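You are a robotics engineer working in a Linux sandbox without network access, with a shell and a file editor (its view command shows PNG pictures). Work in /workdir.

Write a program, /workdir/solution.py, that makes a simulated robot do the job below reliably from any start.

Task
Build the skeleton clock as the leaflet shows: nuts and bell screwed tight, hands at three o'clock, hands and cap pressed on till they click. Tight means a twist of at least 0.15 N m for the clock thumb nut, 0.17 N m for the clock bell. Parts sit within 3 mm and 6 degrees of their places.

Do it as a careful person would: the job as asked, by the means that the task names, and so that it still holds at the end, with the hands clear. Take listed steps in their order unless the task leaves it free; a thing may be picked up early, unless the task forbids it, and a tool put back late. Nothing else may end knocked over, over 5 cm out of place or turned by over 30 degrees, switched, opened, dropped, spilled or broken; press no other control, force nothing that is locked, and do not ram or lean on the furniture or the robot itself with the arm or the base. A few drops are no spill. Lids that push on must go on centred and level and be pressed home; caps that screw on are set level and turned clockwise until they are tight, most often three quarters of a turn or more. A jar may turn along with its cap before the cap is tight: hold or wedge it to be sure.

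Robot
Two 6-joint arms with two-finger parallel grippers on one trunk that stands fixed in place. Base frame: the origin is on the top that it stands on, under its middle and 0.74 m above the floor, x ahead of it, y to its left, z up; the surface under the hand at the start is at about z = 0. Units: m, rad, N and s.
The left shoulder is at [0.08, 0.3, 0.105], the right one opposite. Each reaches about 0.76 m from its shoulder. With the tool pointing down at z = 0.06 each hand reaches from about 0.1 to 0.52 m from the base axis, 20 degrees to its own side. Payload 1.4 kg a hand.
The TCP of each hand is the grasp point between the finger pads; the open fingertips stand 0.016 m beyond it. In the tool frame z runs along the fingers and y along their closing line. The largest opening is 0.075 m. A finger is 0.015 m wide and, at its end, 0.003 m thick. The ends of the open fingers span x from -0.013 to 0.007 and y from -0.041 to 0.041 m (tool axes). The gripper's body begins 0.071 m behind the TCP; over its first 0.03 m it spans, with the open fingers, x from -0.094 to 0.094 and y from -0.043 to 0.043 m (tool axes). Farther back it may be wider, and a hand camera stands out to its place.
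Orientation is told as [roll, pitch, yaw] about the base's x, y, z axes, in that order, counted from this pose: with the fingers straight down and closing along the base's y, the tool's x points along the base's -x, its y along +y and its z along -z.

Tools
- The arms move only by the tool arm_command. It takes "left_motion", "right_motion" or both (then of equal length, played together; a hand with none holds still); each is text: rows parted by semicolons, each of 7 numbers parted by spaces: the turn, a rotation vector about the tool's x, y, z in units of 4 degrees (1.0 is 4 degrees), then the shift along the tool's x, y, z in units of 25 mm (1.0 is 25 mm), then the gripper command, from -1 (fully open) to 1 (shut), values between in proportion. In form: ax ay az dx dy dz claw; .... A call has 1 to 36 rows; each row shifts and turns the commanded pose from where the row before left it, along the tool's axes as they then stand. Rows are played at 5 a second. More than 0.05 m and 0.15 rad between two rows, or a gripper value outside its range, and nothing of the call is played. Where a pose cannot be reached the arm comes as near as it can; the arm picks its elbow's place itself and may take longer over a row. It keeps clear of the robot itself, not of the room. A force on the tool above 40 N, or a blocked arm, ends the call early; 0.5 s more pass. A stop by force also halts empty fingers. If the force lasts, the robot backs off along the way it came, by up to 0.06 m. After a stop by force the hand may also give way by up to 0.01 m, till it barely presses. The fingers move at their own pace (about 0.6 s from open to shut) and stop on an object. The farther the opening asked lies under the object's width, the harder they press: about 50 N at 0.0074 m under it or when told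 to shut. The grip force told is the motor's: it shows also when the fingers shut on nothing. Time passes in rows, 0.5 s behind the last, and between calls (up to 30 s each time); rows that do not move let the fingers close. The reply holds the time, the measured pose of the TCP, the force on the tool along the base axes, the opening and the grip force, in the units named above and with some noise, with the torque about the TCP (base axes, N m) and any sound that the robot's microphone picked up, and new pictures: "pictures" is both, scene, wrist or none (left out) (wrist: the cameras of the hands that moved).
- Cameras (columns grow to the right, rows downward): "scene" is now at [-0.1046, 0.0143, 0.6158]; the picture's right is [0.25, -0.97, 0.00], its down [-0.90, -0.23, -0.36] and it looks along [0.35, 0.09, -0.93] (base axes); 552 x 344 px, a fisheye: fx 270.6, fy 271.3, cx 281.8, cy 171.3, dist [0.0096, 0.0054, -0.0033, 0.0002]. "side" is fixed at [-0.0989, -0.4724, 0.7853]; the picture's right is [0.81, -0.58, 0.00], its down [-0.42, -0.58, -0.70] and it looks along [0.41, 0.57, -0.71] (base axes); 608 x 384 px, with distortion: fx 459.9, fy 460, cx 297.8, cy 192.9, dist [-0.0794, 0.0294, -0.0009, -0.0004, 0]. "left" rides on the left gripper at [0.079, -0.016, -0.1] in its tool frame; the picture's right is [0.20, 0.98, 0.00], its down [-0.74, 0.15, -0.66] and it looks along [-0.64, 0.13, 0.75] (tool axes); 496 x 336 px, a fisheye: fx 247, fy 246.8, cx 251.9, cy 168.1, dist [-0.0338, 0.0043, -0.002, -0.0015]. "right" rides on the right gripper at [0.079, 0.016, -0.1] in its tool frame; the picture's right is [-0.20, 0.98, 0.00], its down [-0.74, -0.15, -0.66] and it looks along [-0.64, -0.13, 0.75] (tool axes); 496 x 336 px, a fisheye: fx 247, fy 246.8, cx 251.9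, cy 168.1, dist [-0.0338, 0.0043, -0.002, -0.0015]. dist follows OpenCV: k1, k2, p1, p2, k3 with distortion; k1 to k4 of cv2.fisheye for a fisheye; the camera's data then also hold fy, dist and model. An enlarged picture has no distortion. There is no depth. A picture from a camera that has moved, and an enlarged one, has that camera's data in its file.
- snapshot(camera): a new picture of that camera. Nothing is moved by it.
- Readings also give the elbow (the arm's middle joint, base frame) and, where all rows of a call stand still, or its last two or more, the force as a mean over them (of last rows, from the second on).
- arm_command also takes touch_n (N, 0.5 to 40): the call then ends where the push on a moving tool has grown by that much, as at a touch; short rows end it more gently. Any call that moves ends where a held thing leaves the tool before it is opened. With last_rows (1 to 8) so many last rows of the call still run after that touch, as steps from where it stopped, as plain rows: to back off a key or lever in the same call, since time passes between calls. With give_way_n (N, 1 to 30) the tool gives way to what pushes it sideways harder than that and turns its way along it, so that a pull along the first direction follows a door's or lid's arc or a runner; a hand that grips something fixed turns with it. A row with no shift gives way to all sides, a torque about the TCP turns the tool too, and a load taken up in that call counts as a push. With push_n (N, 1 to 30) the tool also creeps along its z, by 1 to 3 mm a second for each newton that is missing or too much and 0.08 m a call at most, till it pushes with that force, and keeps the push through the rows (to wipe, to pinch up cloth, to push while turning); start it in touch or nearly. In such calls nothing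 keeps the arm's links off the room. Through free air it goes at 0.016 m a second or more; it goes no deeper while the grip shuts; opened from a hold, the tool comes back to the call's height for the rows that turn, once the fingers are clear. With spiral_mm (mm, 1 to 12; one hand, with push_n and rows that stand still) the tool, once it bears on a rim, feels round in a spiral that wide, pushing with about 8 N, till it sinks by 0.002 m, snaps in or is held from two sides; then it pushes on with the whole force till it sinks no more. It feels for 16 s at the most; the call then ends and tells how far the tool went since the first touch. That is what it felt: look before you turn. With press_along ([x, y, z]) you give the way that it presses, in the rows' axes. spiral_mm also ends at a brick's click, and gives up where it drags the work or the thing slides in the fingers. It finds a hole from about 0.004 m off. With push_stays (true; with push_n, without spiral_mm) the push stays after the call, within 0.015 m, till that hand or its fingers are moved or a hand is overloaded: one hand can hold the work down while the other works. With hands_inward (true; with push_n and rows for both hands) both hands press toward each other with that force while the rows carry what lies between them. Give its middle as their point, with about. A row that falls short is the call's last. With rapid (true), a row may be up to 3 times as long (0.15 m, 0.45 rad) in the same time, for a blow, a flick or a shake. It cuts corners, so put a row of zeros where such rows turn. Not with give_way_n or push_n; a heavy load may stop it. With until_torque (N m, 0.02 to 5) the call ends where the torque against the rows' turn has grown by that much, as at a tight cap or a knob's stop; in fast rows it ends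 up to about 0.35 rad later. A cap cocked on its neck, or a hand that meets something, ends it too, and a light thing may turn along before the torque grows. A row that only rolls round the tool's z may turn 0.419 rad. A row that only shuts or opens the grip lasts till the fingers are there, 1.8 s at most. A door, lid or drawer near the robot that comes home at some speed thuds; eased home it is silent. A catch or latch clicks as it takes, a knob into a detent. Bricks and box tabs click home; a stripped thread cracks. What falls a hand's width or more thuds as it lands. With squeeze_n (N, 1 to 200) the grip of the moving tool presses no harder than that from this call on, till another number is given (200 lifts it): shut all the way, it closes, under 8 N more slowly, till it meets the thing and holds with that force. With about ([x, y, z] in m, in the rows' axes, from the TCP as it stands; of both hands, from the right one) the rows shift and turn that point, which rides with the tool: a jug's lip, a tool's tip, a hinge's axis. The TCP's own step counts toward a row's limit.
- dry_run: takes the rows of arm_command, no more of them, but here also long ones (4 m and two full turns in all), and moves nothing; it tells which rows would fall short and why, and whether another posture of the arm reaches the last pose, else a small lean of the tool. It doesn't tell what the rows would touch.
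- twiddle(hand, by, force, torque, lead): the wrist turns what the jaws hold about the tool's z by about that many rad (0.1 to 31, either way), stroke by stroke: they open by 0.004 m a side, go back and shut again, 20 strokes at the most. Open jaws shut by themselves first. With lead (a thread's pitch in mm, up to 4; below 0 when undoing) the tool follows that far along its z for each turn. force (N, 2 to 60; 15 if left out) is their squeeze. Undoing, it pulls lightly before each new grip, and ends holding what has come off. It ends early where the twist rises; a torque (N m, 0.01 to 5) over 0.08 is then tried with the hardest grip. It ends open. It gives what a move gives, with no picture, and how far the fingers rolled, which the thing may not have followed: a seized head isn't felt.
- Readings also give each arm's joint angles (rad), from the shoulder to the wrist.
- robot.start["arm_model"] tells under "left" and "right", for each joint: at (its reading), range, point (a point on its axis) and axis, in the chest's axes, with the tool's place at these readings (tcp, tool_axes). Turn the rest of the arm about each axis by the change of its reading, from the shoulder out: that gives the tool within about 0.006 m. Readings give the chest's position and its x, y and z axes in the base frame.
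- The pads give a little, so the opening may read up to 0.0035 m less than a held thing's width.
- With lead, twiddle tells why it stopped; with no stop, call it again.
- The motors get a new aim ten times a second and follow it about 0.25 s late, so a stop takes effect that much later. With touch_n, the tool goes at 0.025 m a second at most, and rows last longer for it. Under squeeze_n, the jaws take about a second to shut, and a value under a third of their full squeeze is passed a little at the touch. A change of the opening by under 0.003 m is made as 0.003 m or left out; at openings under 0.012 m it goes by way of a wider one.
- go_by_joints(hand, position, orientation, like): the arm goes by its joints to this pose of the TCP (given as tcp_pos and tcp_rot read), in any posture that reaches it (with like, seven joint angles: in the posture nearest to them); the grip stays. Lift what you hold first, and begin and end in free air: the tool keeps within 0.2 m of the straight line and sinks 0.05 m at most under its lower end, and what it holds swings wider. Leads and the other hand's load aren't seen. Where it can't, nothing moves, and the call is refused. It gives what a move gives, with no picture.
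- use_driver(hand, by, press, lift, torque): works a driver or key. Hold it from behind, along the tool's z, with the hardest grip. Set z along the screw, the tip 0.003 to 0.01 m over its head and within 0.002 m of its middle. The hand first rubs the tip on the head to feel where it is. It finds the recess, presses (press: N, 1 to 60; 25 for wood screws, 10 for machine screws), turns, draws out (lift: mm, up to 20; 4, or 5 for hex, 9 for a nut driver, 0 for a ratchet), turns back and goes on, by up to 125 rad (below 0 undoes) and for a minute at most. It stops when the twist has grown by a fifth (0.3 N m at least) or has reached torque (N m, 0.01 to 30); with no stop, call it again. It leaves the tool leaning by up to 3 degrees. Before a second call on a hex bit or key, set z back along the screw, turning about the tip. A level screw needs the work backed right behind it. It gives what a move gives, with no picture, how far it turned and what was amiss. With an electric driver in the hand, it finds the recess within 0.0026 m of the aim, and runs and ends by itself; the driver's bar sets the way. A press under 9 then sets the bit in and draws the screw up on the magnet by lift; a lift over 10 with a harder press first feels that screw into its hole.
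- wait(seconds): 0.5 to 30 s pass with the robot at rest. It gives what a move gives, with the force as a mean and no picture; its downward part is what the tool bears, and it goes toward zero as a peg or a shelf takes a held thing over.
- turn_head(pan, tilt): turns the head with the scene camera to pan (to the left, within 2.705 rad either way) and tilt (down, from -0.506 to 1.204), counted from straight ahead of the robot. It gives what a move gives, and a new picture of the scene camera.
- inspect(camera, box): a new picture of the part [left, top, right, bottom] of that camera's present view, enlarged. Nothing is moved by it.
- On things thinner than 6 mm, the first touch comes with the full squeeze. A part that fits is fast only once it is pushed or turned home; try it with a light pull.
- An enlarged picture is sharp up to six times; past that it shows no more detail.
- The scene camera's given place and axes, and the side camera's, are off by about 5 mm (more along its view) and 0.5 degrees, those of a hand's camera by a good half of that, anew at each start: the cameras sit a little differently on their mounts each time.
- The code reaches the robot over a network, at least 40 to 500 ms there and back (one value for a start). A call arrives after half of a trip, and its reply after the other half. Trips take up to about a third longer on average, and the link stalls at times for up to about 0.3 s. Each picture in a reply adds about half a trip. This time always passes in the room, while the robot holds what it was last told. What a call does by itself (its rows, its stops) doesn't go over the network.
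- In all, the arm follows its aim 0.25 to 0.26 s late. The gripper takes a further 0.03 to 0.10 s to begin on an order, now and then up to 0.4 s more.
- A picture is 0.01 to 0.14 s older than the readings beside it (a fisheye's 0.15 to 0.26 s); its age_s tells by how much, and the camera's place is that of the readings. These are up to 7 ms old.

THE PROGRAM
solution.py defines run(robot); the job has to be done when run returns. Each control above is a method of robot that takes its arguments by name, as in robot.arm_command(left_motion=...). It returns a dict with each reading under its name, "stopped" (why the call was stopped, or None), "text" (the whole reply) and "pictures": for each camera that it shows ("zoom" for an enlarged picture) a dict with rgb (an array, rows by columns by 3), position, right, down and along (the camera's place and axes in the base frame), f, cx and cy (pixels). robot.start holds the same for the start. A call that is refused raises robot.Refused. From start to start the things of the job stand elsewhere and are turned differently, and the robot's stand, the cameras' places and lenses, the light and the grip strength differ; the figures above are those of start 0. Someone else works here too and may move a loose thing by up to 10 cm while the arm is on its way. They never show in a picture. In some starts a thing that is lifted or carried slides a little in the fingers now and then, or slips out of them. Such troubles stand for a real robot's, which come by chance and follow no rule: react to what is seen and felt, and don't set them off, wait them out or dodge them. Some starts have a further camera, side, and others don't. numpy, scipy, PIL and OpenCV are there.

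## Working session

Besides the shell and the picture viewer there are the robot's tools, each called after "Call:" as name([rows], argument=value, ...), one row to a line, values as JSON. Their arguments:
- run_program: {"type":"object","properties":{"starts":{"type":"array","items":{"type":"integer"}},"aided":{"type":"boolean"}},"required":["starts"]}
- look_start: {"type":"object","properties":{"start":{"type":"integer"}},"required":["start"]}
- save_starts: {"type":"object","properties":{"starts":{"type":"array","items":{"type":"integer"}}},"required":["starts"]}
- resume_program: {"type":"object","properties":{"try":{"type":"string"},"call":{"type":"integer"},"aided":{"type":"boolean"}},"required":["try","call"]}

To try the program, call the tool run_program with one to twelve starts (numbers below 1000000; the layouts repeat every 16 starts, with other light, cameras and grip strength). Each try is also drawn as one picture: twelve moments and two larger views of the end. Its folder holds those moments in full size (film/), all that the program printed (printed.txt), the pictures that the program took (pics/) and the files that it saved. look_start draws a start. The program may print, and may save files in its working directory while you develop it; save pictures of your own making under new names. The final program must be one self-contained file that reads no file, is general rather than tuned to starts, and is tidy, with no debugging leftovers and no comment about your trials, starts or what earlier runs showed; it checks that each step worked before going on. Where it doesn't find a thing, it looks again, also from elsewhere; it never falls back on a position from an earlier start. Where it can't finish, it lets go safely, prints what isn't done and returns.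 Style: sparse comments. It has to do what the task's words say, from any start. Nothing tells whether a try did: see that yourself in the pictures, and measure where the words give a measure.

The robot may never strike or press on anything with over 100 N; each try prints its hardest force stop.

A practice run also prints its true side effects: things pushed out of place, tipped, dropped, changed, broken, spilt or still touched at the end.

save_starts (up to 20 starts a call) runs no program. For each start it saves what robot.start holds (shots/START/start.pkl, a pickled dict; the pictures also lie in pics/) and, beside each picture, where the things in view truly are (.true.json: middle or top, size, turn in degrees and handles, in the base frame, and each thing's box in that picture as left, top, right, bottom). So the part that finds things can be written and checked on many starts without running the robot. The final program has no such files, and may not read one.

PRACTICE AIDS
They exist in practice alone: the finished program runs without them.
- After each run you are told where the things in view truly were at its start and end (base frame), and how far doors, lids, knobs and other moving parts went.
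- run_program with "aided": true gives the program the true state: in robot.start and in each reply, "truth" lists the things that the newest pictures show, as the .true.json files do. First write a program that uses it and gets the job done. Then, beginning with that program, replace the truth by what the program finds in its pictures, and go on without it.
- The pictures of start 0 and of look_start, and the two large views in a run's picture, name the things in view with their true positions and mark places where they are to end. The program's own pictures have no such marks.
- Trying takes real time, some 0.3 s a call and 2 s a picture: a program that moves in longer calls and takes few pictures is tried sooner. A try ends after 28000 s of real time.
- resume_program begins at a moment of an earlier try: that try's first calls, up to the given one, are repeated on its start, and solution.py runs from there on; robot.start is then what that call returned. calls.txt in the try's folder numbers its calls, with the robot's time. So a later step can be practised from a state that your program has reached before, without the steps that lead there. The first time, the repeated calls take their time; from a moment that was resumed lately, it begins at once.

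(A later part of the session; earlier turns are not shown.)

```bash
cd /workdir && cat src/d_vision2.py
```

```text
def fit_widely(picture, shape, place, span, turn=.06):
    """The best fit of a big, nearly level thing within span of place."""
    stances = [at(0, 0, place[2, 3] + up, yaw_of(place) + by) for by in np.arange(-turn, turn + .01, .06) for up in (-10, 0, 10)]
    starts = [place] + [M for _, M in best_places(picture, shape, stances, grid(place[:2, 3], span, 3), 3, 3)]
    loose = 15, 15, 15, .08, .08, .08
    return Fit(shape, best_of(Fit(shape, M, [picture], loose, 5) for M in starts).pose, [picture], loose, 1)


def plate_in(picture, middle):
    """The front plate's likeliest pose round middle, on the bench or on the clock, if anything looks like it."""
    stances = [at(0, 0, z, yaw) for z, yaw in product((8, 30, 55, 80), circle(60))]
    places = best_places(picture, PLATE.shape, stances, grid(middle, 105, 7), 7, 5, 15)
    tilts = [pose(turn=(x, y, 0)) for x, y in product((0, .17, -.17), repeat=2)]
    fits = [Fit(PLATE.shape, M @ tilt, [picture], (15, 15, 15, .12, .12, .08), 6) for (_, M), tilt in product(places, tilts)]
    fits = [fit for fit in fits if fit.score > .3 and fit.count > 300]
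    return best_of(fits).pose if fits else None


def twelve_ahead(picture, M):
    """The dial's pose, turned so that x points at the red numeral, or where that does not show, at the nearest hour."""
    hub = [(Shape().rod(12, 8.2, 18), M)]

    def tints(patch, ways):
        points = np.vstack([carry(M @ at(0, 0, 8.1, way), patch) for way in ways])
        return picture.colours(points).reshape(len(ways), -1, 3), picture.visible(points, hub).reshape(len(ways), -1)

    ways = circle(360)
    colours, seen = tints([(r, 0, 0) for r in (40.3, 41, 41.7)], ways)
    light = colours.mean((1, 2))
    dark = np.clip(1 - light / (median_filter(light, 15, mode='wrap') + 1), 0, 1) * seen.all(1)
    hours = np.angle(dark ** 2 @ np.exp(12j * ways)) / 12 + circle(12)
    colours, seen = tints(grid((32, 0), (4.5, 5.5), .5), hours)
    r, g, b = np.moveaxis(colours / (np.percentile(colours, 75, axis=1, keepdims=True) + 1), -1, 0)
    red = ((r - g - abs(g - b) > .08) & seen).mean(1)
    return M @ at(0, 0, 0, hours[red.argmax() if red.max() > 2 * np.sort(red)[-2] + .03 else 0])


def rating(picture, part, fit):
    """How surely a fit shows the part: by its edges, its colour and its teeth."""
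    colour = np.median(picture.colours(carry(fit.pose, part.patch)), 0) / picture.grey
    score = fit.score + .5 * min(fit.weakest - fit.score + .15, 0) - .25 * (not coloured(part.colour, colour))
    if part is CAP and tilt_of(fit.pose) > 2.1:
        return 0.
    if part.teeth:
        radius, height, count = part.teeth
        a = circle(4 * count)
        ring = picture.colours(carry(fit.pose, np.c_[radius * np.cos(a), radius * np.sin(a), height - 1 + 0 * a]))
        half, whole = (norm(ring - np.roll(ring, k, 0), axis=1).mean() for k in (2, 4))
        score += .3 * np.clip(1 - whole / (half + .01), -.5, .5)
    return score


class Thing:
    """A part where it was seen, how well it matched there and from where it was seen."""

    def __init__(self, part, place, score=1., length=1e3, eye=None):
        self.part, self.place, self.score, self.weight = part, place, score, (score - .4) * length
        self.eye, self.sure = self.middle + 200 * UP if eye is None else eye, eye is None

    @property
    def middle(self):
        return carry(self.place, UP * self.part.height / 2)

    @property
    def heights(self):
        return carry(self.place, self.part.skin)[:, 2]

    @property
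    def at_mast(self):
        """The round foot of the head's mast looks much like a part."""
        return norm(self.middle[:2]) < 35

    def resembles(self, other):
        return self.part is other.part and norm(self.middle - other.middle) < 20

    def is_within(self, other):
        x, y, z = carry(inv(other.place), self.middle)
        return np.hypot(x, y) < 9 and -1 < z < other.part.height + 1

    def explains(self, other):
        """Whether the other is just a piece of this one."""
        if norm(self.middle - other.middle) > 160 or self.part is PLATE and other.part.colour != 'brass':
            return False
        points = carry(self.place, self.part.points) - other.eye
        rays = [point - other.eye for point in (other.middle, carry(other.place, UP * other.part.height))]
        return any(norm(np.cross(points, ray), axis=1).min() < 5 * norm(ray) for ray in rays)


def disc(middle, radius, step):
    spots = grid(middle, radius, step)
    return spots[norm(spots[:, :2] - middle[:2], axis=1) <= radius]


def sightings(picture, part, spots, step, tipped):
    """What looks like the part, upright or tipped, on these spots of one floor."""
    middles = spots + UP * part.height / 2
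    spots = spots[picture.inside(middles) & picture.shows(part.colour, middles, part.height / 2 + 6)]
    if not len(spots):
        return []
    found, doubt = [], part.doubt(4, 6, .15 if tipped or part is DIAL else .04)
    shape = part.core if tipped else part.rough
    for match, M in best_places(picture, shape, part.stances(tipped), spots, step, 30 if tipped else 4, 14, part):
        if match < .12:
            break
        if part is DIAL:
            M = twelve_ahead(picture, Fit(shape, M, [picture], doubt, 2.5).pose)
        elif part.keyed and tipped:
            M = Fit(shape, M, [picture], doubt, 2.5).pose
            turned = [way @ at(0, 0, 0, yaw) for way, yaw in product((M, part.flipped(M)), circle(2 * part.turns))]
            M = max(turned, key=lambda M: picture.scan(part.shape, M, np.zeros((1, 3)), step)[0])
        fit = Fit(part.shape, M, [picture], doubt, 1 if part is DIAL else 2 + .5 * tipped)
        low = carry(fit.pose, part.skin)[:, 2].min() - spots[0, 2]
        score = rating(picture, part, fit) - .02 * max(-5 - low, low - 15, 0) - .1 * (tipped and part in (NUT, CAP))
        if score > .45 and fit.count > .6 * len(part.shape.outline(carry(inv(fit.pose), picture.camera[:3, 3]))):
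            found.append(Thing(part, fit.pose, score, fit.count * part.shape.step, picture.camera[:3, 3]))
    return sorted(found, key=lambda thing: -thing.weight)


def agreed(part, guesses, pictures):
    """The thing that all the pictures bear out best, of those guessed and the same turned over."""
    things = []
    for guess, flip in product(guesses, (False, True)):
        place, ray = part.flipped(guess.place) if flip else guess.place, guess.middle - guess.eye
        shifts = np.outer(np.arange(-12, 13, 2), ray / norm(ray))
        place = at(*shifts[sum(picture.scan(part.rough, place, shifts, 2) for picture in pictures).argmax()]) @ place
        views = [picture.registered(part.rough, place) for picture in pictures]
        place = Fit(part.shape, place, views, part.doubt(4, 4, .12), 2.5).pose
        fits = [Fit(part.shape, place, [view], part.doubt(1, 1, .025), 1) for view in views]
        scores = np.array([rating(view, part, fit) for view, fit in zip(views, fits)])
        counts = np.array([fit.count for fit in fits])
        things.append(((scores - .35) @ counts, Thing(part, place, np.sort(scores[counts >= counts.max() / 2])[-2:].mean())))
    return max(things, key=lambda pair: pair[0])[1]


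def sift(things):
    """The sightings that nothing better explains, best first."""
    kept = []
    for thing in sorted(things, key=lambda thing: -thing.weight):
        if not any(other.explains(thing) for other in kept):
            kept.append(thing)
    return kept
```

```bash
cd /workdir && cat src/f_bench.py
```

```text
# ---------------------------------------------------------------- the bench

SHEET = np.array([(.56 * z, y, z) for z in range(0, 270, 12) for y in range(-216, 217, 12)], float)
KITS = Shape().block(-122, 18, 440, 470, 0, 20).block(-110, 30, 470, 640, 0, 80)
KITS.block(-105, -15, -500, -420, 0, 45).block(-130, 0, -590, -510, 0, 130)
NEIGHBOURS = [(-130, 435, 25, 900), (-900, 560, 900, 900), (-110, -900, -5, -420), (-900, -900, 900, -470), (220, -900, 900, -390)]
PLINTH = -88, -81, 165, 81
RACKS = [(-100, 85, 180, 405), (-30, -240, 200, -100)]
ROUTES = [(75, 75), (75, 130), (130, 75), (130, 130), (135, 135, 300), (130, 75, 280), (75, 130, 280), (150, 150, 200),
          (75, 75, 260), (130, 0, 240), (0, 130, 240), (130, 130, 180, 3), (90, 90, 160, 3), (0, 0)]
PEGS = Shape().block(-70, 150, 115, 375, 0, 22).skin() - DECK * UP


def within(points, zones):
    u, v, _ = points.T
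    return np.any([(a < u) & (u < c) & (b < v) & (v < d) for a, b, c, d in zones], 0)


def neighbours():
    """The other kits on the bench and their leaflets, as they stand round the clock's base."""
    sheets = [carry(M, SHEET) for M in (at(5, -669), at(365, -600, 0, np.pi), at(235, 795))]
    return np.vstack([KITS.skin(), *sheets]) - DECK * UP


class Sheet:
    """The leaflet as something that blocks a view."""

    @staticmethod
    def hides(points, eye):
        depths = points @ (1, 0, -.56)
        aside = points[:, 1] + (eye[1] - points[:, 1]) * depths / (depths - eye @ (1, 0, -.56))
        return (depths > 20) & (abs(aside) < 218)


class Bench:
    """What is known to stand on the bench, and moves that keep clear of it."""

    def __init__(self, robot):
        self.robot = robot
        self.left, self.right = Arm(robot, 'left'), Arm(robot, 'right')
        self.clock, self.base, self.site, self.leaflet, self.rails = base_shape(), None, None, None, None
        self.things, self.fixed, self.ghosts, self.kits, self.cramped = [], [], [], neighbours(), 0

    def idle(self, arm):
        """The other arm, and where it waits while this one works."""
        other, bearing = (self.right, .1) if arm is self.left else (self.left, .9)
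        return other, other.posture(bearing, 190, 165)

    def cloud(self, arm, but=None, now=False):
        """Points on everything that the arm's hand must not touch, with the other arm as it is now or parked."""
        other, parked = self.idle(arm)
        body = Shape().rod(48, 0, 50).rod(105, 130, 450, *(other.tool if now else parked)[:2, 3])
        body.rod(40, 0, 60, *arm.foot).rod(45, 0, 100, *other.foot).rod(60, 100, 400, *other.foot)
        things = [carry(thing.place, thing.part.skin) for thing in self.things if thing is not but and thing.sure]
        kits, pegs = carry(self.site, self.kits), carry(self.site, PEGS)
        if but is not None:
            kits = kits[norm(kits - but.middle, axis=1) > (but.part.radius + 30 * self.cramped) * bool(self.cramped)]
            pegs = pegs[norm(pegs - but.middle, axis=1) > but.part.radius + 35 + 30 * self.cramped]
        return np.vstack([body.skin(), carry(self.leaflet, SHEET), carry(self.base, self.clock.skin()), kits, pegs, *things])

    @staticmethod
    def room(tool, gap, cloud, load=None):
        """How far the hand, and a load given as points in tool axes, keep from the cloud and the top."""
        gripper = Gripper(gap)
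        near = carry(inv(tool), cloud)
        near = near[(abs(near - (0, 0, -100)) < (130, 130, 180)).all(1)]
        room = min(gripper.distance(near).min(initial=50), gripper.lowest(tool))
        return room if load is None else min(room, cKDTree(load).query(near, distance_upper_bound=50)[0].min(initial=50))

    def go(self, arm, goal, load=None, but=None, then=()):
        """Takes the hand to goal by the first way that has room enough; then are poses that have to follow."""
        cloud, ways = self.cloud(arm, but, True), []
        hang = 0 if load is None else max(carry(goal, UP * TIP)[2] - carry(goal, load)[:, 2].min(), 0)
        onward = [arm.solve(M)[0] for M in then]
        if arm.solve(goal)[1] > 60:
            raise Trouble('a pose is out of reach')

        def room(q):
            return min(self.room(arm.true_chain(q)[0], arm.gap, cloud, load), arm.elbow_room(q, cloud) + 10)

        arm.hang_free()
        for out, (rise, drop, *tuck) in ((out, route) for out in arm.ways_out(room) for route in ROUTES):
            legs = out, *arm.route([arm.q, *out][-1], goal, rise + hang, drop + hang, *tuck)
            path = [arm.q, *sum(legs, [])]
            rooms = list(map(room, path))
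            steps = np.arange(len(rooms))
            want = np.minimum(np.minimum(rooms[0] + 2 * steps, rooms[-1] + 2 * steps[::-1]) - 3, 15)
            lack = (want - rooms).max()
            if lack <= 0 and arm.allows(path + onward):
                break
            if 0 < lack < 12:
                ways.append((lack, legs, path))
        else:
            legs = next((legs for _, legs, path in sorted(ways, key=lambda way: way[0]) if arm.allows(path + onward)), None)
            if legs is None:
                raise Trouble('there is no clear way')
        arm.trail = [[arm.q, *legs[0]][-1], *sum(legs[1:], [])]
        stopped = arm.follow(*legs, fine=False)
        if stopped:
            if 'inject' not in stopped and 'left the' not in stopped: print('   STOP', len(legs[0]), (rise, drop, tuck), round(lack, 1), 'q', arm.q.round(2), 'elbow', arm.elbow_room(arm.q).round(), 'tip', carry(arm.tool, TIP * UP).round(), 'goal', arm.solve(goal)[0].round(2), 'least', round(min(map(arm.elbow_room, path))), [arm.reply[arm.side + '_elbow']])  #DBG
            raise Trouble(stopped)

    def goes(self, *args, **options):
        try:
            self.go(*args, **options)
        except Trouble:
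            print('   no go:', __import__('sys').exc_info()[1])  #DBG
            return False
        return True

    def use(self, arm):
        """Parks the other arm."""
        other, parked = self.idle(arm)
        if apart(other.tool, parked) > 30 and not any(self.goes(other, parked) for _ in range(3)):
            raise Trouble(f'the {other.side} arm does not get out of the way')

    @property
    def screens(self):
        return [(Sheet, self.leaflet), (self.clock, self.base)]

    def in_sight(self, point, eye):
        """Whether the leaflet, and for a point beside it the clock, leave the view from eye free."""
        screens = self.screens[:1] if self.floors(point[None])[1][0] else self.screens
        return not any(screen.hides(carry(inv(M), [point]), carry(inv(M), eye))[0] for screen, M in screens)

    def viewpoints(self, arm, point):
        """Poses from which point is seen from well above and clear of the fingers, each from another side."""
        cloud, rays = self.cloud(arm), []
        for turn in (0, .8, -.8, 1.5, -1.5):
            for aside, (height, lean) in product((0, .45, -.45), ((140, .1), (140, .25), (130, .45), (105, -.05), (75, -.35))):
                tool = tool_at((0, 0, height), arm.bearing(point) + turn, lean)
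                camera = tool @ arm.eye
                ray = camera[:3, :3] @ (aside, -.36, 1)
                goal = at(*(point - camera[:3, 3] - ray * (point[2] - camera[2, 3]) / ray[2])[:2]) @ tool
                if (arm.radius(goal[:3, 3]) < 160 or any(norm(ray - other) < .33 for other in rays)
                        or not self.in_sight(point, (goal @ arm.eye)[:3, 3])):
                    continue
                q = arm.solve(goal)[0]
                if q[0] < 1.75 and self.room(goal, arm.gap, cloud) > 20 and arm.ease(cloud, goal) > .2 and arm.elbow_room(q, cloud) > 12:
                    rays.append(ray)
                    yield goal
                    break

    def view(self, arm, point, radius, skip=0):
        self.use(arm)
        for goal in islice(self.viewpoints(arm, point), skip, None):
            if self.goes(arm, goal):
                return arm.look(point, radius, self.screens)
        return None

    def overlook(self, shape, middle, span, radius, step, z, turn):
        """Where the head's camera sees a big level thing within span of middle and turned by up to turn."""
        lens = self.robot.turn_head(pan=.2, tilt=.85)['pictures']['scene']
        shot = enlarge(self.robot, 'scene', lens, carry(inv(shot_pose(lens)), middle), radius)
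        picture = Picture(shot, shot_pose(shot))
        stances = [at(0, 0, z, yaw) for yaw in np.arange(-turn, turn + .01, .07)]
        places = best_places(picture, shape, stances, grid(middle, span, step), step, 4, 2.5 * step)
        if not places:
            raise Trouble('the head camera does not make out the kit')
        fit = best_of(Fit(shape, M, [picture], (10, 10, 3, .003, .003, .05), step) for _, M in places)
        print('overlook %.2f' % fit.score, fit.pose[:3, 3].round(1), np.degrees(yaw_of(fit.pose)).round(2))  #DBG
        return level(fit.pose, z)

    def see_plate(self, middle, place=None):
        """Looks for the front plate round middle, unless its rough place is known; tells whether it is there."""
        if place is None:
            picture = self.view(self.left, middle, 210) or self.view(self.right, middle, 210)
            place = picture and plate_in(picture, middle)
            if place is None:
                return False
        picture = self.view(self.left, place[:3, 3], 150) or self.view(self.right, place[:3, 3], 150)
        fit = picture and fit_widely(picture, PLATE.shape, place, 15)
        dbg('plate', picture, PLATE, fit, place)  #DBG
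        if not fit or fit.score < .58:
            return False
        place = level(fit.pose) if tilt_of(fit.pose) < .04 else fit.pose
        self.things = [thing for thing in self.things if thing.part is not PLATE] + [Thing(PLATE, place, fit.score)]
        return True

    def calibrate(self, arm, shape, place):
        """Learns the arm's errors from views of a big thing at place; tells whether the views agree."""
        self.use(arm)
        arm.errors = 0 * arm.errors
        arm.see_fingers()
        sights, cloud, spread = [], self.cloud(arm), np.inf
        for x, y, turn, lean in ((0, 0, 0, .1), (0, 0, 1.1, 0), (-10, 20, -1.6, 0), (30, 0, -.8, .45), (-40, 0, .6, -.25),
                                 (-10, 40, -.9, -.1), (50, 10, .7, .3), (0, -40, 1.5, .1), (-30, -20, -.3, .3)):
            heading = arm.bearing(place[:3, 3])
            goal = tool_at(carry(at(*place[:2, 3], 140, heading), (x, y, 0)), heading + turn, lean)
            goal = arm.true_chain(arm.solve(goal, stiff=15., margin=.08)[0])[0]
            if self.room(goal, arm.gap, cloud) < 18 or arm.ease(cloud, goal) < 0 or not self.goes(arm, goal):
                continue
            if arm.fingertips[0] < .87:
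                arm.see_fingers()
            picture = arm.look(carry(place, (10, 0, 0)), 135)
            fit = fit_widely(picture, shape, place, 54 if len(sights) < 3 else 12)
            if fit.score > .5:
                sights.append((arm.q, inv(picture.camera) @ fit.pose))
                spread = arm.adjust(sights, place)
        print('calibrated', arm.side, len(sights), 'spread %.2f' % spread, 'tips %.2f' % arm.fingertips[0], (arm.errors / arm.DOUBT).round(1), arm.errors[16:].round(1))  #DBG
        return len(sights) > 3 and spread < 4

    def nearer(self, point):
        """The arm to look at a point; the left one, which does the building, has the first choice."""
        return self.left if self.left.radius(point) < max(400, self.right.radius(point)) else self.right

    def floors(self, points):
        """Which points are over the open bench, clear of the leaflets and the other kits, and which over the clock."""
        behind, aside, up = carry(inv(self.leaflet), points).T
        clock = within(carry(inv(self.base), points), [PLINTH])
        taken = clock | within(carry(inv(self.site), points), NEIGHBOURS)
        return ~taken & ((behind < .56 * up - 4) | (abs(aside) > 225)) & (points[:, 0] > -70), clock

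    def on_top(self, points):
        """Which points are on the bench's own top."""
        return self.floors(points)[0] & ~within(carry(inv(self.site), points), RACKS)

    def tiles(self, spots):
        """Pictures of the spots, each of which is 15 mm over the floor that it is meant for."""
        for spot in spots:
            picture = self.view(self.nearer(spot), spot, 110)
            if picture:
                yield spot, picture

    def cover(self, arm, turn=0):
        """Tiles that together show the arm's share of the bench; each turn takes others, and goes farther out."""
        spots = carry(level(self.site, 15), grid((35, 30), (345 + 30 * turn, 450 + 30 * turn), 15))
        spots = np.array([spot for spot in spots[self.floors(spots)[0]]
                          if self.nearer(spot) is arm and 55 < arm.radius(spot) < 630 and norm(spot[:2]) > 55])
        spans, unseen = cdist(spots, spots), np.ones(len(spots))
        for i in np.argsort([300 * arm.bearing(spot) * np.cos(2 * turn) + arm.radius(spot) * np.sin(2 * turn + .5) for spot in spots]):
            if unseen[i]:
                choices = sorted(np.flatnonzero(spans[i] < 80), key=lambda j: -unseen @ (spans[j] < 82))
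                for j in choices[:50:12]:
                    picture = self.view(arm, spots[j], 110, turn)
                    if picture:
                        unseen[(spans[j] < 82) & picture.visible(spots)] = 0
                        yield spots[j], picture
                        break
                unseen[spans[i] < 35] = 0

    def notice(self, tiles, parts, tipped):
        """Adds what the tiles show of these parts to the known things."""
        step = 1.6 if tipped else 2.5
        for part, (spot, picture) in product(parts, tiles):
            spots = disc(spot, 90, step) + (spot[2] - 15) * UP
            built = [thing for thing in self.fixed if thing.heights.max() > spot[2] - 3]
            for thing in sightings(picture, part, spots[self.floors(spots + 10 * UP)[int(spot[2] > 20)]], step, tipped):
                if not (thing.at_mast or any(map(thing.resembles, self.ghosts)) or any(other.explains(thing) for other in built)):
                    self.things.append(thing)
        self.things = sift(self.things)

    def loose(self, part, sure=True):
        return sorted((thing for thing in self.things if thing.part is part and thing.sure == sure), key=lambda thing: -thing.score)

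    def forget(self, thing):
        self.things = [other for other in self.things if other is not thing]

    def examine(self, thing, arm=None):
        """Looks at a doubtful thing from several sides; gives it as it truly lies, if it is there."""
        part, arm = thing.part, arm or self.nearer(thing.middle)
        if part is PLATE:
            self.forget(thing)
            return self.see_plate(thing.middle) and self.loose(PLATE)[0]
        self.use(arm)
        goals = (goal for goal in self.viewpoints(arm, thing.middle) if self.goes(arm, goal))
        pictures = [arm.look(thing.middle, part.reach + 30, self.screens) for _ in islice(goals, 3)]
        spots = disc(thing.middle, 20, 1.5) + max(thing.heights.min() - 4, 0) * UP
        guesses = [seen for picture, tipped in product(pictures[:2], (False, True))
                   for seen in sightings(picture, part, spots, 1.5, tipped)[:3]]
        seen = agreed(part, [thing] + guesses, pictures) if pictures else None
        for picture in pictures:  #DBG
            dbg('examine', picture, part, type('F', (), dict(pose=seen.place, score=seen.score, count=0)), thing.place)  #DBG
        self.forget(thing)
        least = .64 if part.colour == 'black' else .57
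        if not seen or seen.score < least or seen.at_mast or any(map(seen.is_within, self.fixed + self.loose(part))):
            self.ghosts.append(thing)
            return None
        if part is DIAL:
            seen.place = twelve_ahead(pictures[0], seen.place)
        self.things = sift(self.things + [seen])
        return seen

    def confirm(self, part, least):
        """Examines the likeliest doubtful sightings of a part till one holds good."""
        return any(self.examine(thing) for thing in self.loose(part, False)[:3] if thing.score > least and thing in self.things)

    def search(self, part, tiles):
        """Goes through the tiles till one more such part is surely seen."""
        self.ghosts = []
        if part is PLATE:
            return any(self.see_plate(spot) for spot, _ in islice(tiles, 0, None, 3))
        for tile, tipped in ((tile, tipped) for tile in tiles for tipped in (False, True)):
            self.notice([tile], [part], tipped)
            if self.confirm(part, .62):
                return True
        return self.confirm(part, .48)

    def seek(self, part, middle):
        """Looks round a spot, on the bench and on the clock, for a part that has moved or fallen."""
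        spots = [(middle[0] + r * np.cos(way), middle[1] + r * np.sin(way), 15) for r, n in ((0, 1), (85, 5)) for way in circle(n)]
        if apart(at(*middle), self.base @ at(40, 0)) < 200:
            tops = (25, 45, 72)[:1 + (len(self.fixed) > 1) + (len(self.fixed) > 9)]
            spots[1:1] = [carry(level(self.base, top), (u, 0, 15)) for top, u in product(tops, (-15, 95))]
        return self.search(part, self.tiles(np.array(spots)))

    def see_clock(self):
        """Finds the base and the leaflet, and calibrates the left arm on the base."""
        for _ in range(3):
            self.base = self.site = self.overlook(self.clock, (320, 150, 25), (90, 170), 260, 5, DECK, .42)
            self.leaflet = self.overlook(leaflet_shape(), carry(self.base, (250, 0, 100)), (70, 160), 330, 8, 0, .14)
            if self.calibrate(self.left, self.clock, self.base):
                break
            self.use(self.right)
        else:
            raise Trouble('the left camera does not make out the clock')
        pictures = list(filter(None, (self.view(self.left, carry(self.leaflet, (15, y, 25)), 130) for y in (190, -190))))
        fit = best_of(Fit(leaflet_shape(), self.leaflet, pictures, (12, 12, 1, .01, .02, .04), 4, start=self.leaflet @ at(*spot))
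                      for spot in grid((0, 0), 10, 10))
        if fit.score > .6:
            self.leaflet = level(fit.pose, 0)

    def first_tiles(self, arm):
        """Pictures of the arm's share of the bench, from which it also learns how the top looks to its camera."""
        tiles, colours = list(self.cover(arm)), []
        for spot, picture in tiles:
            points = disc(spot, 100, 8)
            colours += list(picture.colours(points)[self.on_top(points) & picture.inside(points)])
        arm.grey = np.median(colours, 0)
        for _, picture in tiles:
            picture.grey = arm.grey
            keep_tile(_, picture)  #DBG
        return tiles

    def survey(self):
        """Calibrates both arms and looks over the whole bench."""
        self.see_clock()
        tiles = self.first_tiles(self.left)
        self.use(self.right)
        self.use(self.left)
        middle = carry(self.base, (90, -180, 0))
        self.rails = self.overlook(PLATE.shape, middle, 110, 230, 5, 12, .42)
        if not any((self.see_plate(middle, self.rails) or self.seek(PLATE, middle))
                   and self.calibrate(self.right, PLATE.shape, self.loose(PLATE)[0].place) for _ in range(3)):
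            raise Trouble('the front plate does not show')
        tiles += self.first_tiles(self.right)
        self.notice(tiles, LOOSE, False)
        for thing in self.things:
            thing.sure |= thing.score > .7 and tilt_of(thing.place) < .06 and thing.part is not PILLAR
        for tipped, part in product((None, False, True), LOOSE):
            if tipped is not None and len(self.loose(part)) < part.count:
                self.notice(tiles, [part], tipped)
            while len(self.loose(part)) < part.count and self.confirm(part, .5):
                pass
        self.things = [thing for thing in self.things if thing.sure]
```

```bash
cd /workdir && cat src/c_parts.py; ls *.py
```

```text
TIP = 16.
STUDS = [(85, -55), (85, 55), (-65, -55), (-65, 55)]
PINS = {'barrel': (-42.6, 0, 18), 'brass wheel': (0, 0, 88), 'copper wheel': (27.4, -27.3, 36),
        'escape wheel': (48.6, 0, 41), 'anchor': (79, 0, 41)}
DECK = 25.


def base_shape():
    s = Shape(2.).rectangle(-78, 98, -66, 66, 0).block(-78, 98, -66, 66, -4, 0).block(-88, 165, -81, 81, -DECK, -4)
    for (x, y, top), mark in zip(PINS.values(), (33.8, 29.85, 25.8, 19.3, 0)):
        s.ring(8, 0, x, y).tube(2.5, 0, top - 3, x, y).rod(1.6, 0, top, x, y)
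        if mark:
            s.ring(mark, 0, x, y, printed=True)
    for x, y in STUDS:
        s.tube(2.8, 0, 45, x, y).rod(2.8, 45, 57, x, y)
    return s.tube(5.9, 2, 33, 130).rod(5.9, -4, 44, 130)


def plate_shape():
    s = Shape(2.).rectangle(-78, 98, -66, 66, 3).rectangle(-64, -12, -44, 44, 3).rectangle(12, 72, -44, 44, 3)
    for x, y, r in [(x, y, 3.75) for x, y in STUDS] + [(0, 0, 3.15), (0, 30, 2.8), (0, -30, 2.8)]:
        s.ring(r, 3, x, y)
    for bar in ((-78, 98, 44, 66), (-78, 98, -66, -44), (-78, -64, -44, 44), (-12, 12, -44, 44), (72, 98, -44, 44)):
        s.block(*bar, 0, 3)
    return s


def barrel_shape():
    s = Shape().ring(2.9, 16).ring(8, 16).ring(25, 15.35).ring(26, 14.2).chamfer(2.9)
    return s.tube(26, 2.6, 14.2).rod(25, 14, 15.35).rod(33, 0, 2.6)


def wheel_shape(height, face, rim, teeth, bush=0):
    s = Shape(.8).ring(2.95, height).ring(7.82, height).ring(rim, face).ring(7.82, face)
    s.ring(rim, face - 2.6).chamfer(2.95).tube(7.82, face, height).rod(teeth, face - 2.6, face - .1).rod(7, 0, face - 1)
    return s.ring(bush, height) if bush else s


def anchor_shape():
    s = Shape(.8).ring(2.95, 42).ring(7, 42).chamfer(2.95).ring(7, 0).tube(7, 0, 42)
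    for k in (1, -1):
        for z in 27.45, 30.4:
            s.path([(x, k * y) for x, y in ((3, 6.6), (-6.1, 25), (-13.9, 25), (-18.8, 19.6), (-8.3, 21), (-3.2, 6.3))], z)
        for x, y, r in np.vstack([np.linspace((-.8, 8, 2.7), (-7.1, 22.8, 1.8), 7), np.linspace((-9.5, 23, 2), (-15.5, 21.7, 1.5), 4)]):
            s.rod(r, 27.45, 30.4, x, k * y)
    return s


def pillar_shape():
    s = Shape(.8).ring(3.45, 44).ring(9, 44).ring(9, 40).chamfer(3.45).ring(9, 0).ring(9, 4)
    return s.tube(7, 6, 38).tube(9, 0, 4).tube(9, 40, 44).rod(7, 0, 44)


def nut_shape():
    s = Shape(.7).ring(3.4, 14).ring(11.04, 14).chamfer(3.4).ring(7.5, 0).ring(11.1, 4)
    return s.tube(7.5, 0, 4).tube(12, 4.3, 13).rod(11, 4, 14)


def hand_shape(length, width):
    s = Shape(.7).ring(2.83, 10).ring(8, 10).ring(3.2, 0).ring(8, 0).tube(8, 0, 10)
    s.path([(7.8, 1.9), (.715 * length, width), (length, 0), (.715 * length, -width), (7.8, -1.9)], 1)
    for x in np.arange(9, length, 3):
        s.rod(1.2, 0, .9, x)
    return s


def bell_shape():
    s = Shape(.8).ring(25.95, 0).ring(24.3, 0).wall([(25.95, 0), (25.5, 8), (21, 15)]).ring(20.95, 15)
    s.rod(25.2, 0, 8).rod(20.7, 0, 15).ring(8, 20).tube(8, 20, 30).ring(8.5, 33).rod(7.9, 15, 33).rod(5, 33, 36)
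    return s.wall([(8.5, 33), (1, 41)]).ring(1, 41).rod(.9, 33, 41)


def dial_shape():
    s = Shape().ring(3.15, 17).ring(10.45, 17).ring(10.45, 8.1).tube(10.45, 8.1, 17).ring(48, 8.1)
    s.rod(48, 6, 8.1).rod(2.5, 0, 6, 0, 30).rod(2.5, 0, 6, 0, -30)
    for way, side in product(circle(12), (.55, -.55)):
        s.path(carry(at(0, 0, 8.1, way), [(40.2, side, 0), (43.8, side, 0)]))
    return s.ring(44.44, 8.1, printed=True)


def cap_shape():
    return Shape(.5).ring(3.2, 0).ring(7, 0).tube(7, 0, 10).dome(7, 9.8).rod(3, 0, 16.1)


def leaflet_shape():
    return Shape(6.).path([(0, -214, 1), (0, 214, 1), (149, 214, 266), (149, -214, 266), (0, -214, 1)])


def fingers_shape(gap):
    s = Shape(.6)
    for k in (1, -1):
        for line in ([(6.2, 3.26, 13.3), (6.2, 7.16, -8.9)], [(6.2, 7.66, -11.9), (6.2, 11.06, -20.4)],
                     [(6.1, .2, 14.65), (6.1, .9, 14.65)], [(6.2, 1.2, 15.3), (6.2, 2.2, 15.3)],
                     [(5.1, 0, 14.65), (-1.3, 0, 14.65)]):
            s.path([(x, k * (gap / 2 + y), z) for x, y, z in line])
    return s


class Waist:
    """A place to grip a part: across width, at height over its foot, the fingers no lower than floor."""

    def __init__(self, width, height, floor=None):
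        self.width, self.height, self.floor = width, height, floor

    def grasp(self, yaw, lean):
        """The TCP's pose in the part's axes."""
        if self.floor is None:
            return tool_at((0, 0, self.height), yaw, lean) @ at(0, 0, 7)
        height = max(self.height, self.floor + 4 * np.cos(lean) + 6.5 * abs(np.sin(lean)))
        return tool_at((0, 0, height), yaw, lean) @ at(0, 0, 4)


class Part:
    """A kind of part; the first of its waists is the usual one. Its colour shows on ring (radius, height).
    It is looked for turns ways round; teeth are given by radius, height and number."""

    def __init__(self, name, shape, waists, colour, ring, count=1, turns=1, teeth=None):
        self.name, self.shape, self.waists = name, shape, [Waist(*waist) for waist in waists]
        self.colour, self.patch, self.count, self.turns = colour, Shape(3.).ring(*ring).edges[:, :3], count, turns
        self.skin, self.core, self.teeth = shape.skin(), shape.core(), teeth
        self.points, self.keyed = np.vstack([self.skin, shape.edges[:, :3]]), len(self.core.edges) < len(shape.edges)
        self.height, self.radius = self.skin[:, 2].max(), norm(self.skin[:, :2], axis=1).max()
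        self.reach, self.waist = max(self.radius, self.height / 2), self.waists[0]
        x, y, r, z0, z1 = shape.rods.T
        self.balance = np.average(np.c_[x, y, (z0 + z1) / 2], 0, r * r * (z1 - z0)) if len(r) else np.zeros(3)
        if teeth:
            self.core.ring(teeth[0] - .8, teeth[1])
        if teeth and teeth[1] > 10:
            self.core.wall([(7.6, .7), (7.6, teeth[1] - 3.5)]).ring(7.6, 0)
        self.rough = shape if turns > 1 else self.core

    def doubt(self, shift, lift, tilt):
        return shift, shift, lift, tilt, tilt, .15 if self.keyed else 1e-4

    def standing(self, M, floor=0.):
        return raised(M, floor - carry(M, self.skin)[:, 2].min())

    def highest(self, M):
        """How far M lifts the part; of the front plate, the corner that is lifted most."""
        return carry(M, [(x, y, 0) for x, y in STUDS])[:, 2].max() if self is PLATE else M[2, 3]

    def flipped(self, M):
        return M @ pose(UP * self.height, (np.pi, 0, 0))

    def stances(self, tipped=False):
        """Its poses on the bench: the usual ones, or those tipped, lying or upside down."""
        stances, rests = [], [tilt for tilt in np.unique(abs(self.topples(0)).round(1)) if .3 < tilt < 2.9]
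        for tilt in (*np.linspace(0, np.pi, 13)[1:], *rests) if tipped else (0, .14) if self is DIAL else (0,):
            ways = circle(44 if tilt in rests else int(18 * np.sin(tilt) + 4) if .01 < tilt < 3.1 else 1)
            for way, yaw in product(ways, circle(1 if tipped else self.turns)):
                stances.append(self.standing(at(0, 0, 0, way) @ pose(turn=(tilt, 0, 0)) @ at(0, 0, -self.height / 2, yaw + 1.4 * tipped), 2))
        return stances

    def topples(self, yaw):
        """For each of TILTS about the level line across yaw: the tilt at which it comes to rest from there."""
        x, _, z = carry(at(0, 0, 0, -yaw), self.skin - self.balance).T
        heights = (np.outer(np.sin(TILTS), x) - np.outer(np.cos(TILTS), z)).max(1)
        index = np.arange(len(TILTS))
        onward = (index + np.argmin([np.roll(heights, 1), heights, np.roll(heights, -1)], 0) - 1) % len(TILTS)
        for _ in TILTS:
            index = onward[index]
        return TILTS[index]


TILTS = wrap(circle(64))
BARREL = Part('barrel', barrel_shape(), [(52, 9, 5), (66, 1.3)], 'brass', (16, 15.2), teeth=(33.9, 2.6, 60))
BRASS = Part('brass wheel', wheel_shape(34, 20.5, 25, 30, 6.57), [(15.6, 27, 23.5), (60, 19.2), (15.5, 8)],
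             'brass', (26.5, 20.5), teeth=(30, 20.5, 54))
COPPER = Part('copper wheel', wheel_shape(38, 25.5, 21, 26, 6.57), [(15.6, 32, 28), (52, 24.2), (15.5, 10)],
              'copper', (22.5, 25.5), teeth=(26.2, 25.5, 48))
ESCAPE = Part('escape wheel', wheel_shape(42, 30.5, 14.5, 19.5), [(15.6, 36.5, 33), (39, 29.2), (15.5, 12)],
              'steel', (15.6, 30.5), teeth=(19.4, 30.5, 24))
ANCHOR = Part('anchor', anchor_shape(), [(14, 37, 33), (14, 12)], 'blue', (4.5, 24), turns=12)
PILLAR = Part('pillar', pillar_shape(), [(18, 38, 34), (18, 4)], 'brass', (3, 24), count=4)
PLATE = Part('front plate', plate_shape(), [(24, -4, -8)], 'brass', (8, 3), turns=24)
NUT = Part('thumb nut', nut_shape(), [(24, 8, 4)], 'brass', (7, 10), count=4)
BELL = Part('bell', bell_shape(), [(16.5, 27, 23), (52, 5)], 'steel', (15, 15))
DIAL = Part('dial', dial_shape(), [(21, 13, 10)], 'steel', (20, 8))
HOUR = Part('hour hand', hand_shape(30, 5.25), [(16, 5, 2.5)], 'black', (5, 7), turns=16)
MINUTE = Part('minute hand', hand_shape(44, 3.2), [(16, 5, 2.5)], 'black', (5, 7), turns=24)
CAP = Part('cap', cap_shape(), [(14, 6, 2)], 'brass', (4, 8))
LOOSE = [BARREL, BRASS, COPPER, ESCAPE, ANCHOR, PILLAR, NUT, BELL, DIAL, HOUR, MINUTE, CAP]


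class Gripper:
    """The gripper's bulk in tool axes, at one opening."""
    LEVELS = [-62, -49, -37, -25, -7, 7, 16]
    BACK = [-94, -92, -58, -42, -24, -13, -6]
    THICK = [27, 27, 22, 14, 7.5, 4.5, 3]

    def __init__(self, gap):
        self.half = gap / 2
        wide = max(50, self.half + 27)
        self.boxes = np.array([(-96, -wide, -90, 9, wide, -62), (-96, -36, -270, -10, 36, -90),
                               (-10, -24, -135, 66, 24, -102), (66, -33, -135, 100, 33, -91)])

    def finger_distance(self, points):
        x, y, z = np.moveaxis(points, -1, 0)
        y = abs(y) - self.half
        dx = np.maximum(.75 * (np.interp(z, self.LEVELS, self.BACK) - x), x - 7)
        dy = np.maximum(-y, .9 * (y - np.interp(z, self.LEVELS, self.THICK)))
        return np.maximum(np.maximum(dx, dy), np.maximum(z - TIP, -62 - z))

    def distance(self, points):
        outside = np.maximum(self.boxes[:, :3] - points[:, None], points[:, None] - self.boxes[:, 3:]).max(2)
        return np.minimum(self.finger_distance(points), outside.min(1))

    def lowest(self, tool):
        """The height of the body's lowest corner."""
        return tool[2, 3] + np.minimum(self.boxes[:, :3] * tool[2, :3], self.boxes[:, 3:] * tool[2, :3]).sum(1).min()

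    def lowest_finger(self, tool):
        x, y, z = tool[2, :3]
        corners = np.minimum(np.multiply(self.BACK, x), 7 * x) - np.add(self.THICK, self.half) * abs(y) + np.multiply(self.LEVELS, z)
        return tool[2, 3] + corners.min()

    def hides(self, points, eye):
        shares = np.linspace(.01, .85, 50)[:, None] ** 1.3
        return (self.finger_distance(points[:, None] + shares * (eye - points)[:, None]) < .6).any(1)


a1.py
a10.py
a11.py
a12.py
a13.py
a14.py
a15.py
a16.py
a17.py
a18.py
a19.py
a2.py
a20.py
a21.py
a22.py
a23.py
a24.py
a25.py
a26.py
a27.py
a3.py
a4.py
a5.py
a6.py
a7.py
a8.py
a9.py
b1.py
b2.py
ba1.py
ba2.py
ba3.py
ba4.py
build.py
c1.py
c2.py
c3.py
c4.py
d1.py
d10.py
d11.py
d12.py
d13.py
d2.py
d3.py
d4.py
d5.py
d6.py
d7.py
d8.py
d9.py
dbg.py
dev.py
e1.py
ed.py
ex.py
exp.py
f1.py
f10.py
f11.py
f12.py
f2.py
f3.py
f4.py
f5.py
f6.py
f7.py
f8.py
f9.py
fin.py
final.py
fits.py
g2.py
g3.py
g4.py
g5.py
g6.py
g_parts.py
g_plate.py
geo1.py
h1.py
h2.py
harness.py
kin.py
lab.py
lg.py
m2.py
mont.py
mos.py
off.py
op.py
p1.py
p2.py
p3.py
p4.py
p5.py
pack.py
q1.py
q2.py
q3.py
q4.py
q5.py
r1.py
rep.py
rg.py
sim.py
slips.py
sol_main.py
sol_x2.py
solution.py
t1.py
t2.py
t3.py
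t4.py
t5.py
t6.py
t7.py
t9.py
tidy_v1.py
tipset.py
tl.py
truth.py
vis0.py
x1.py
x2.py
xrun.py
```

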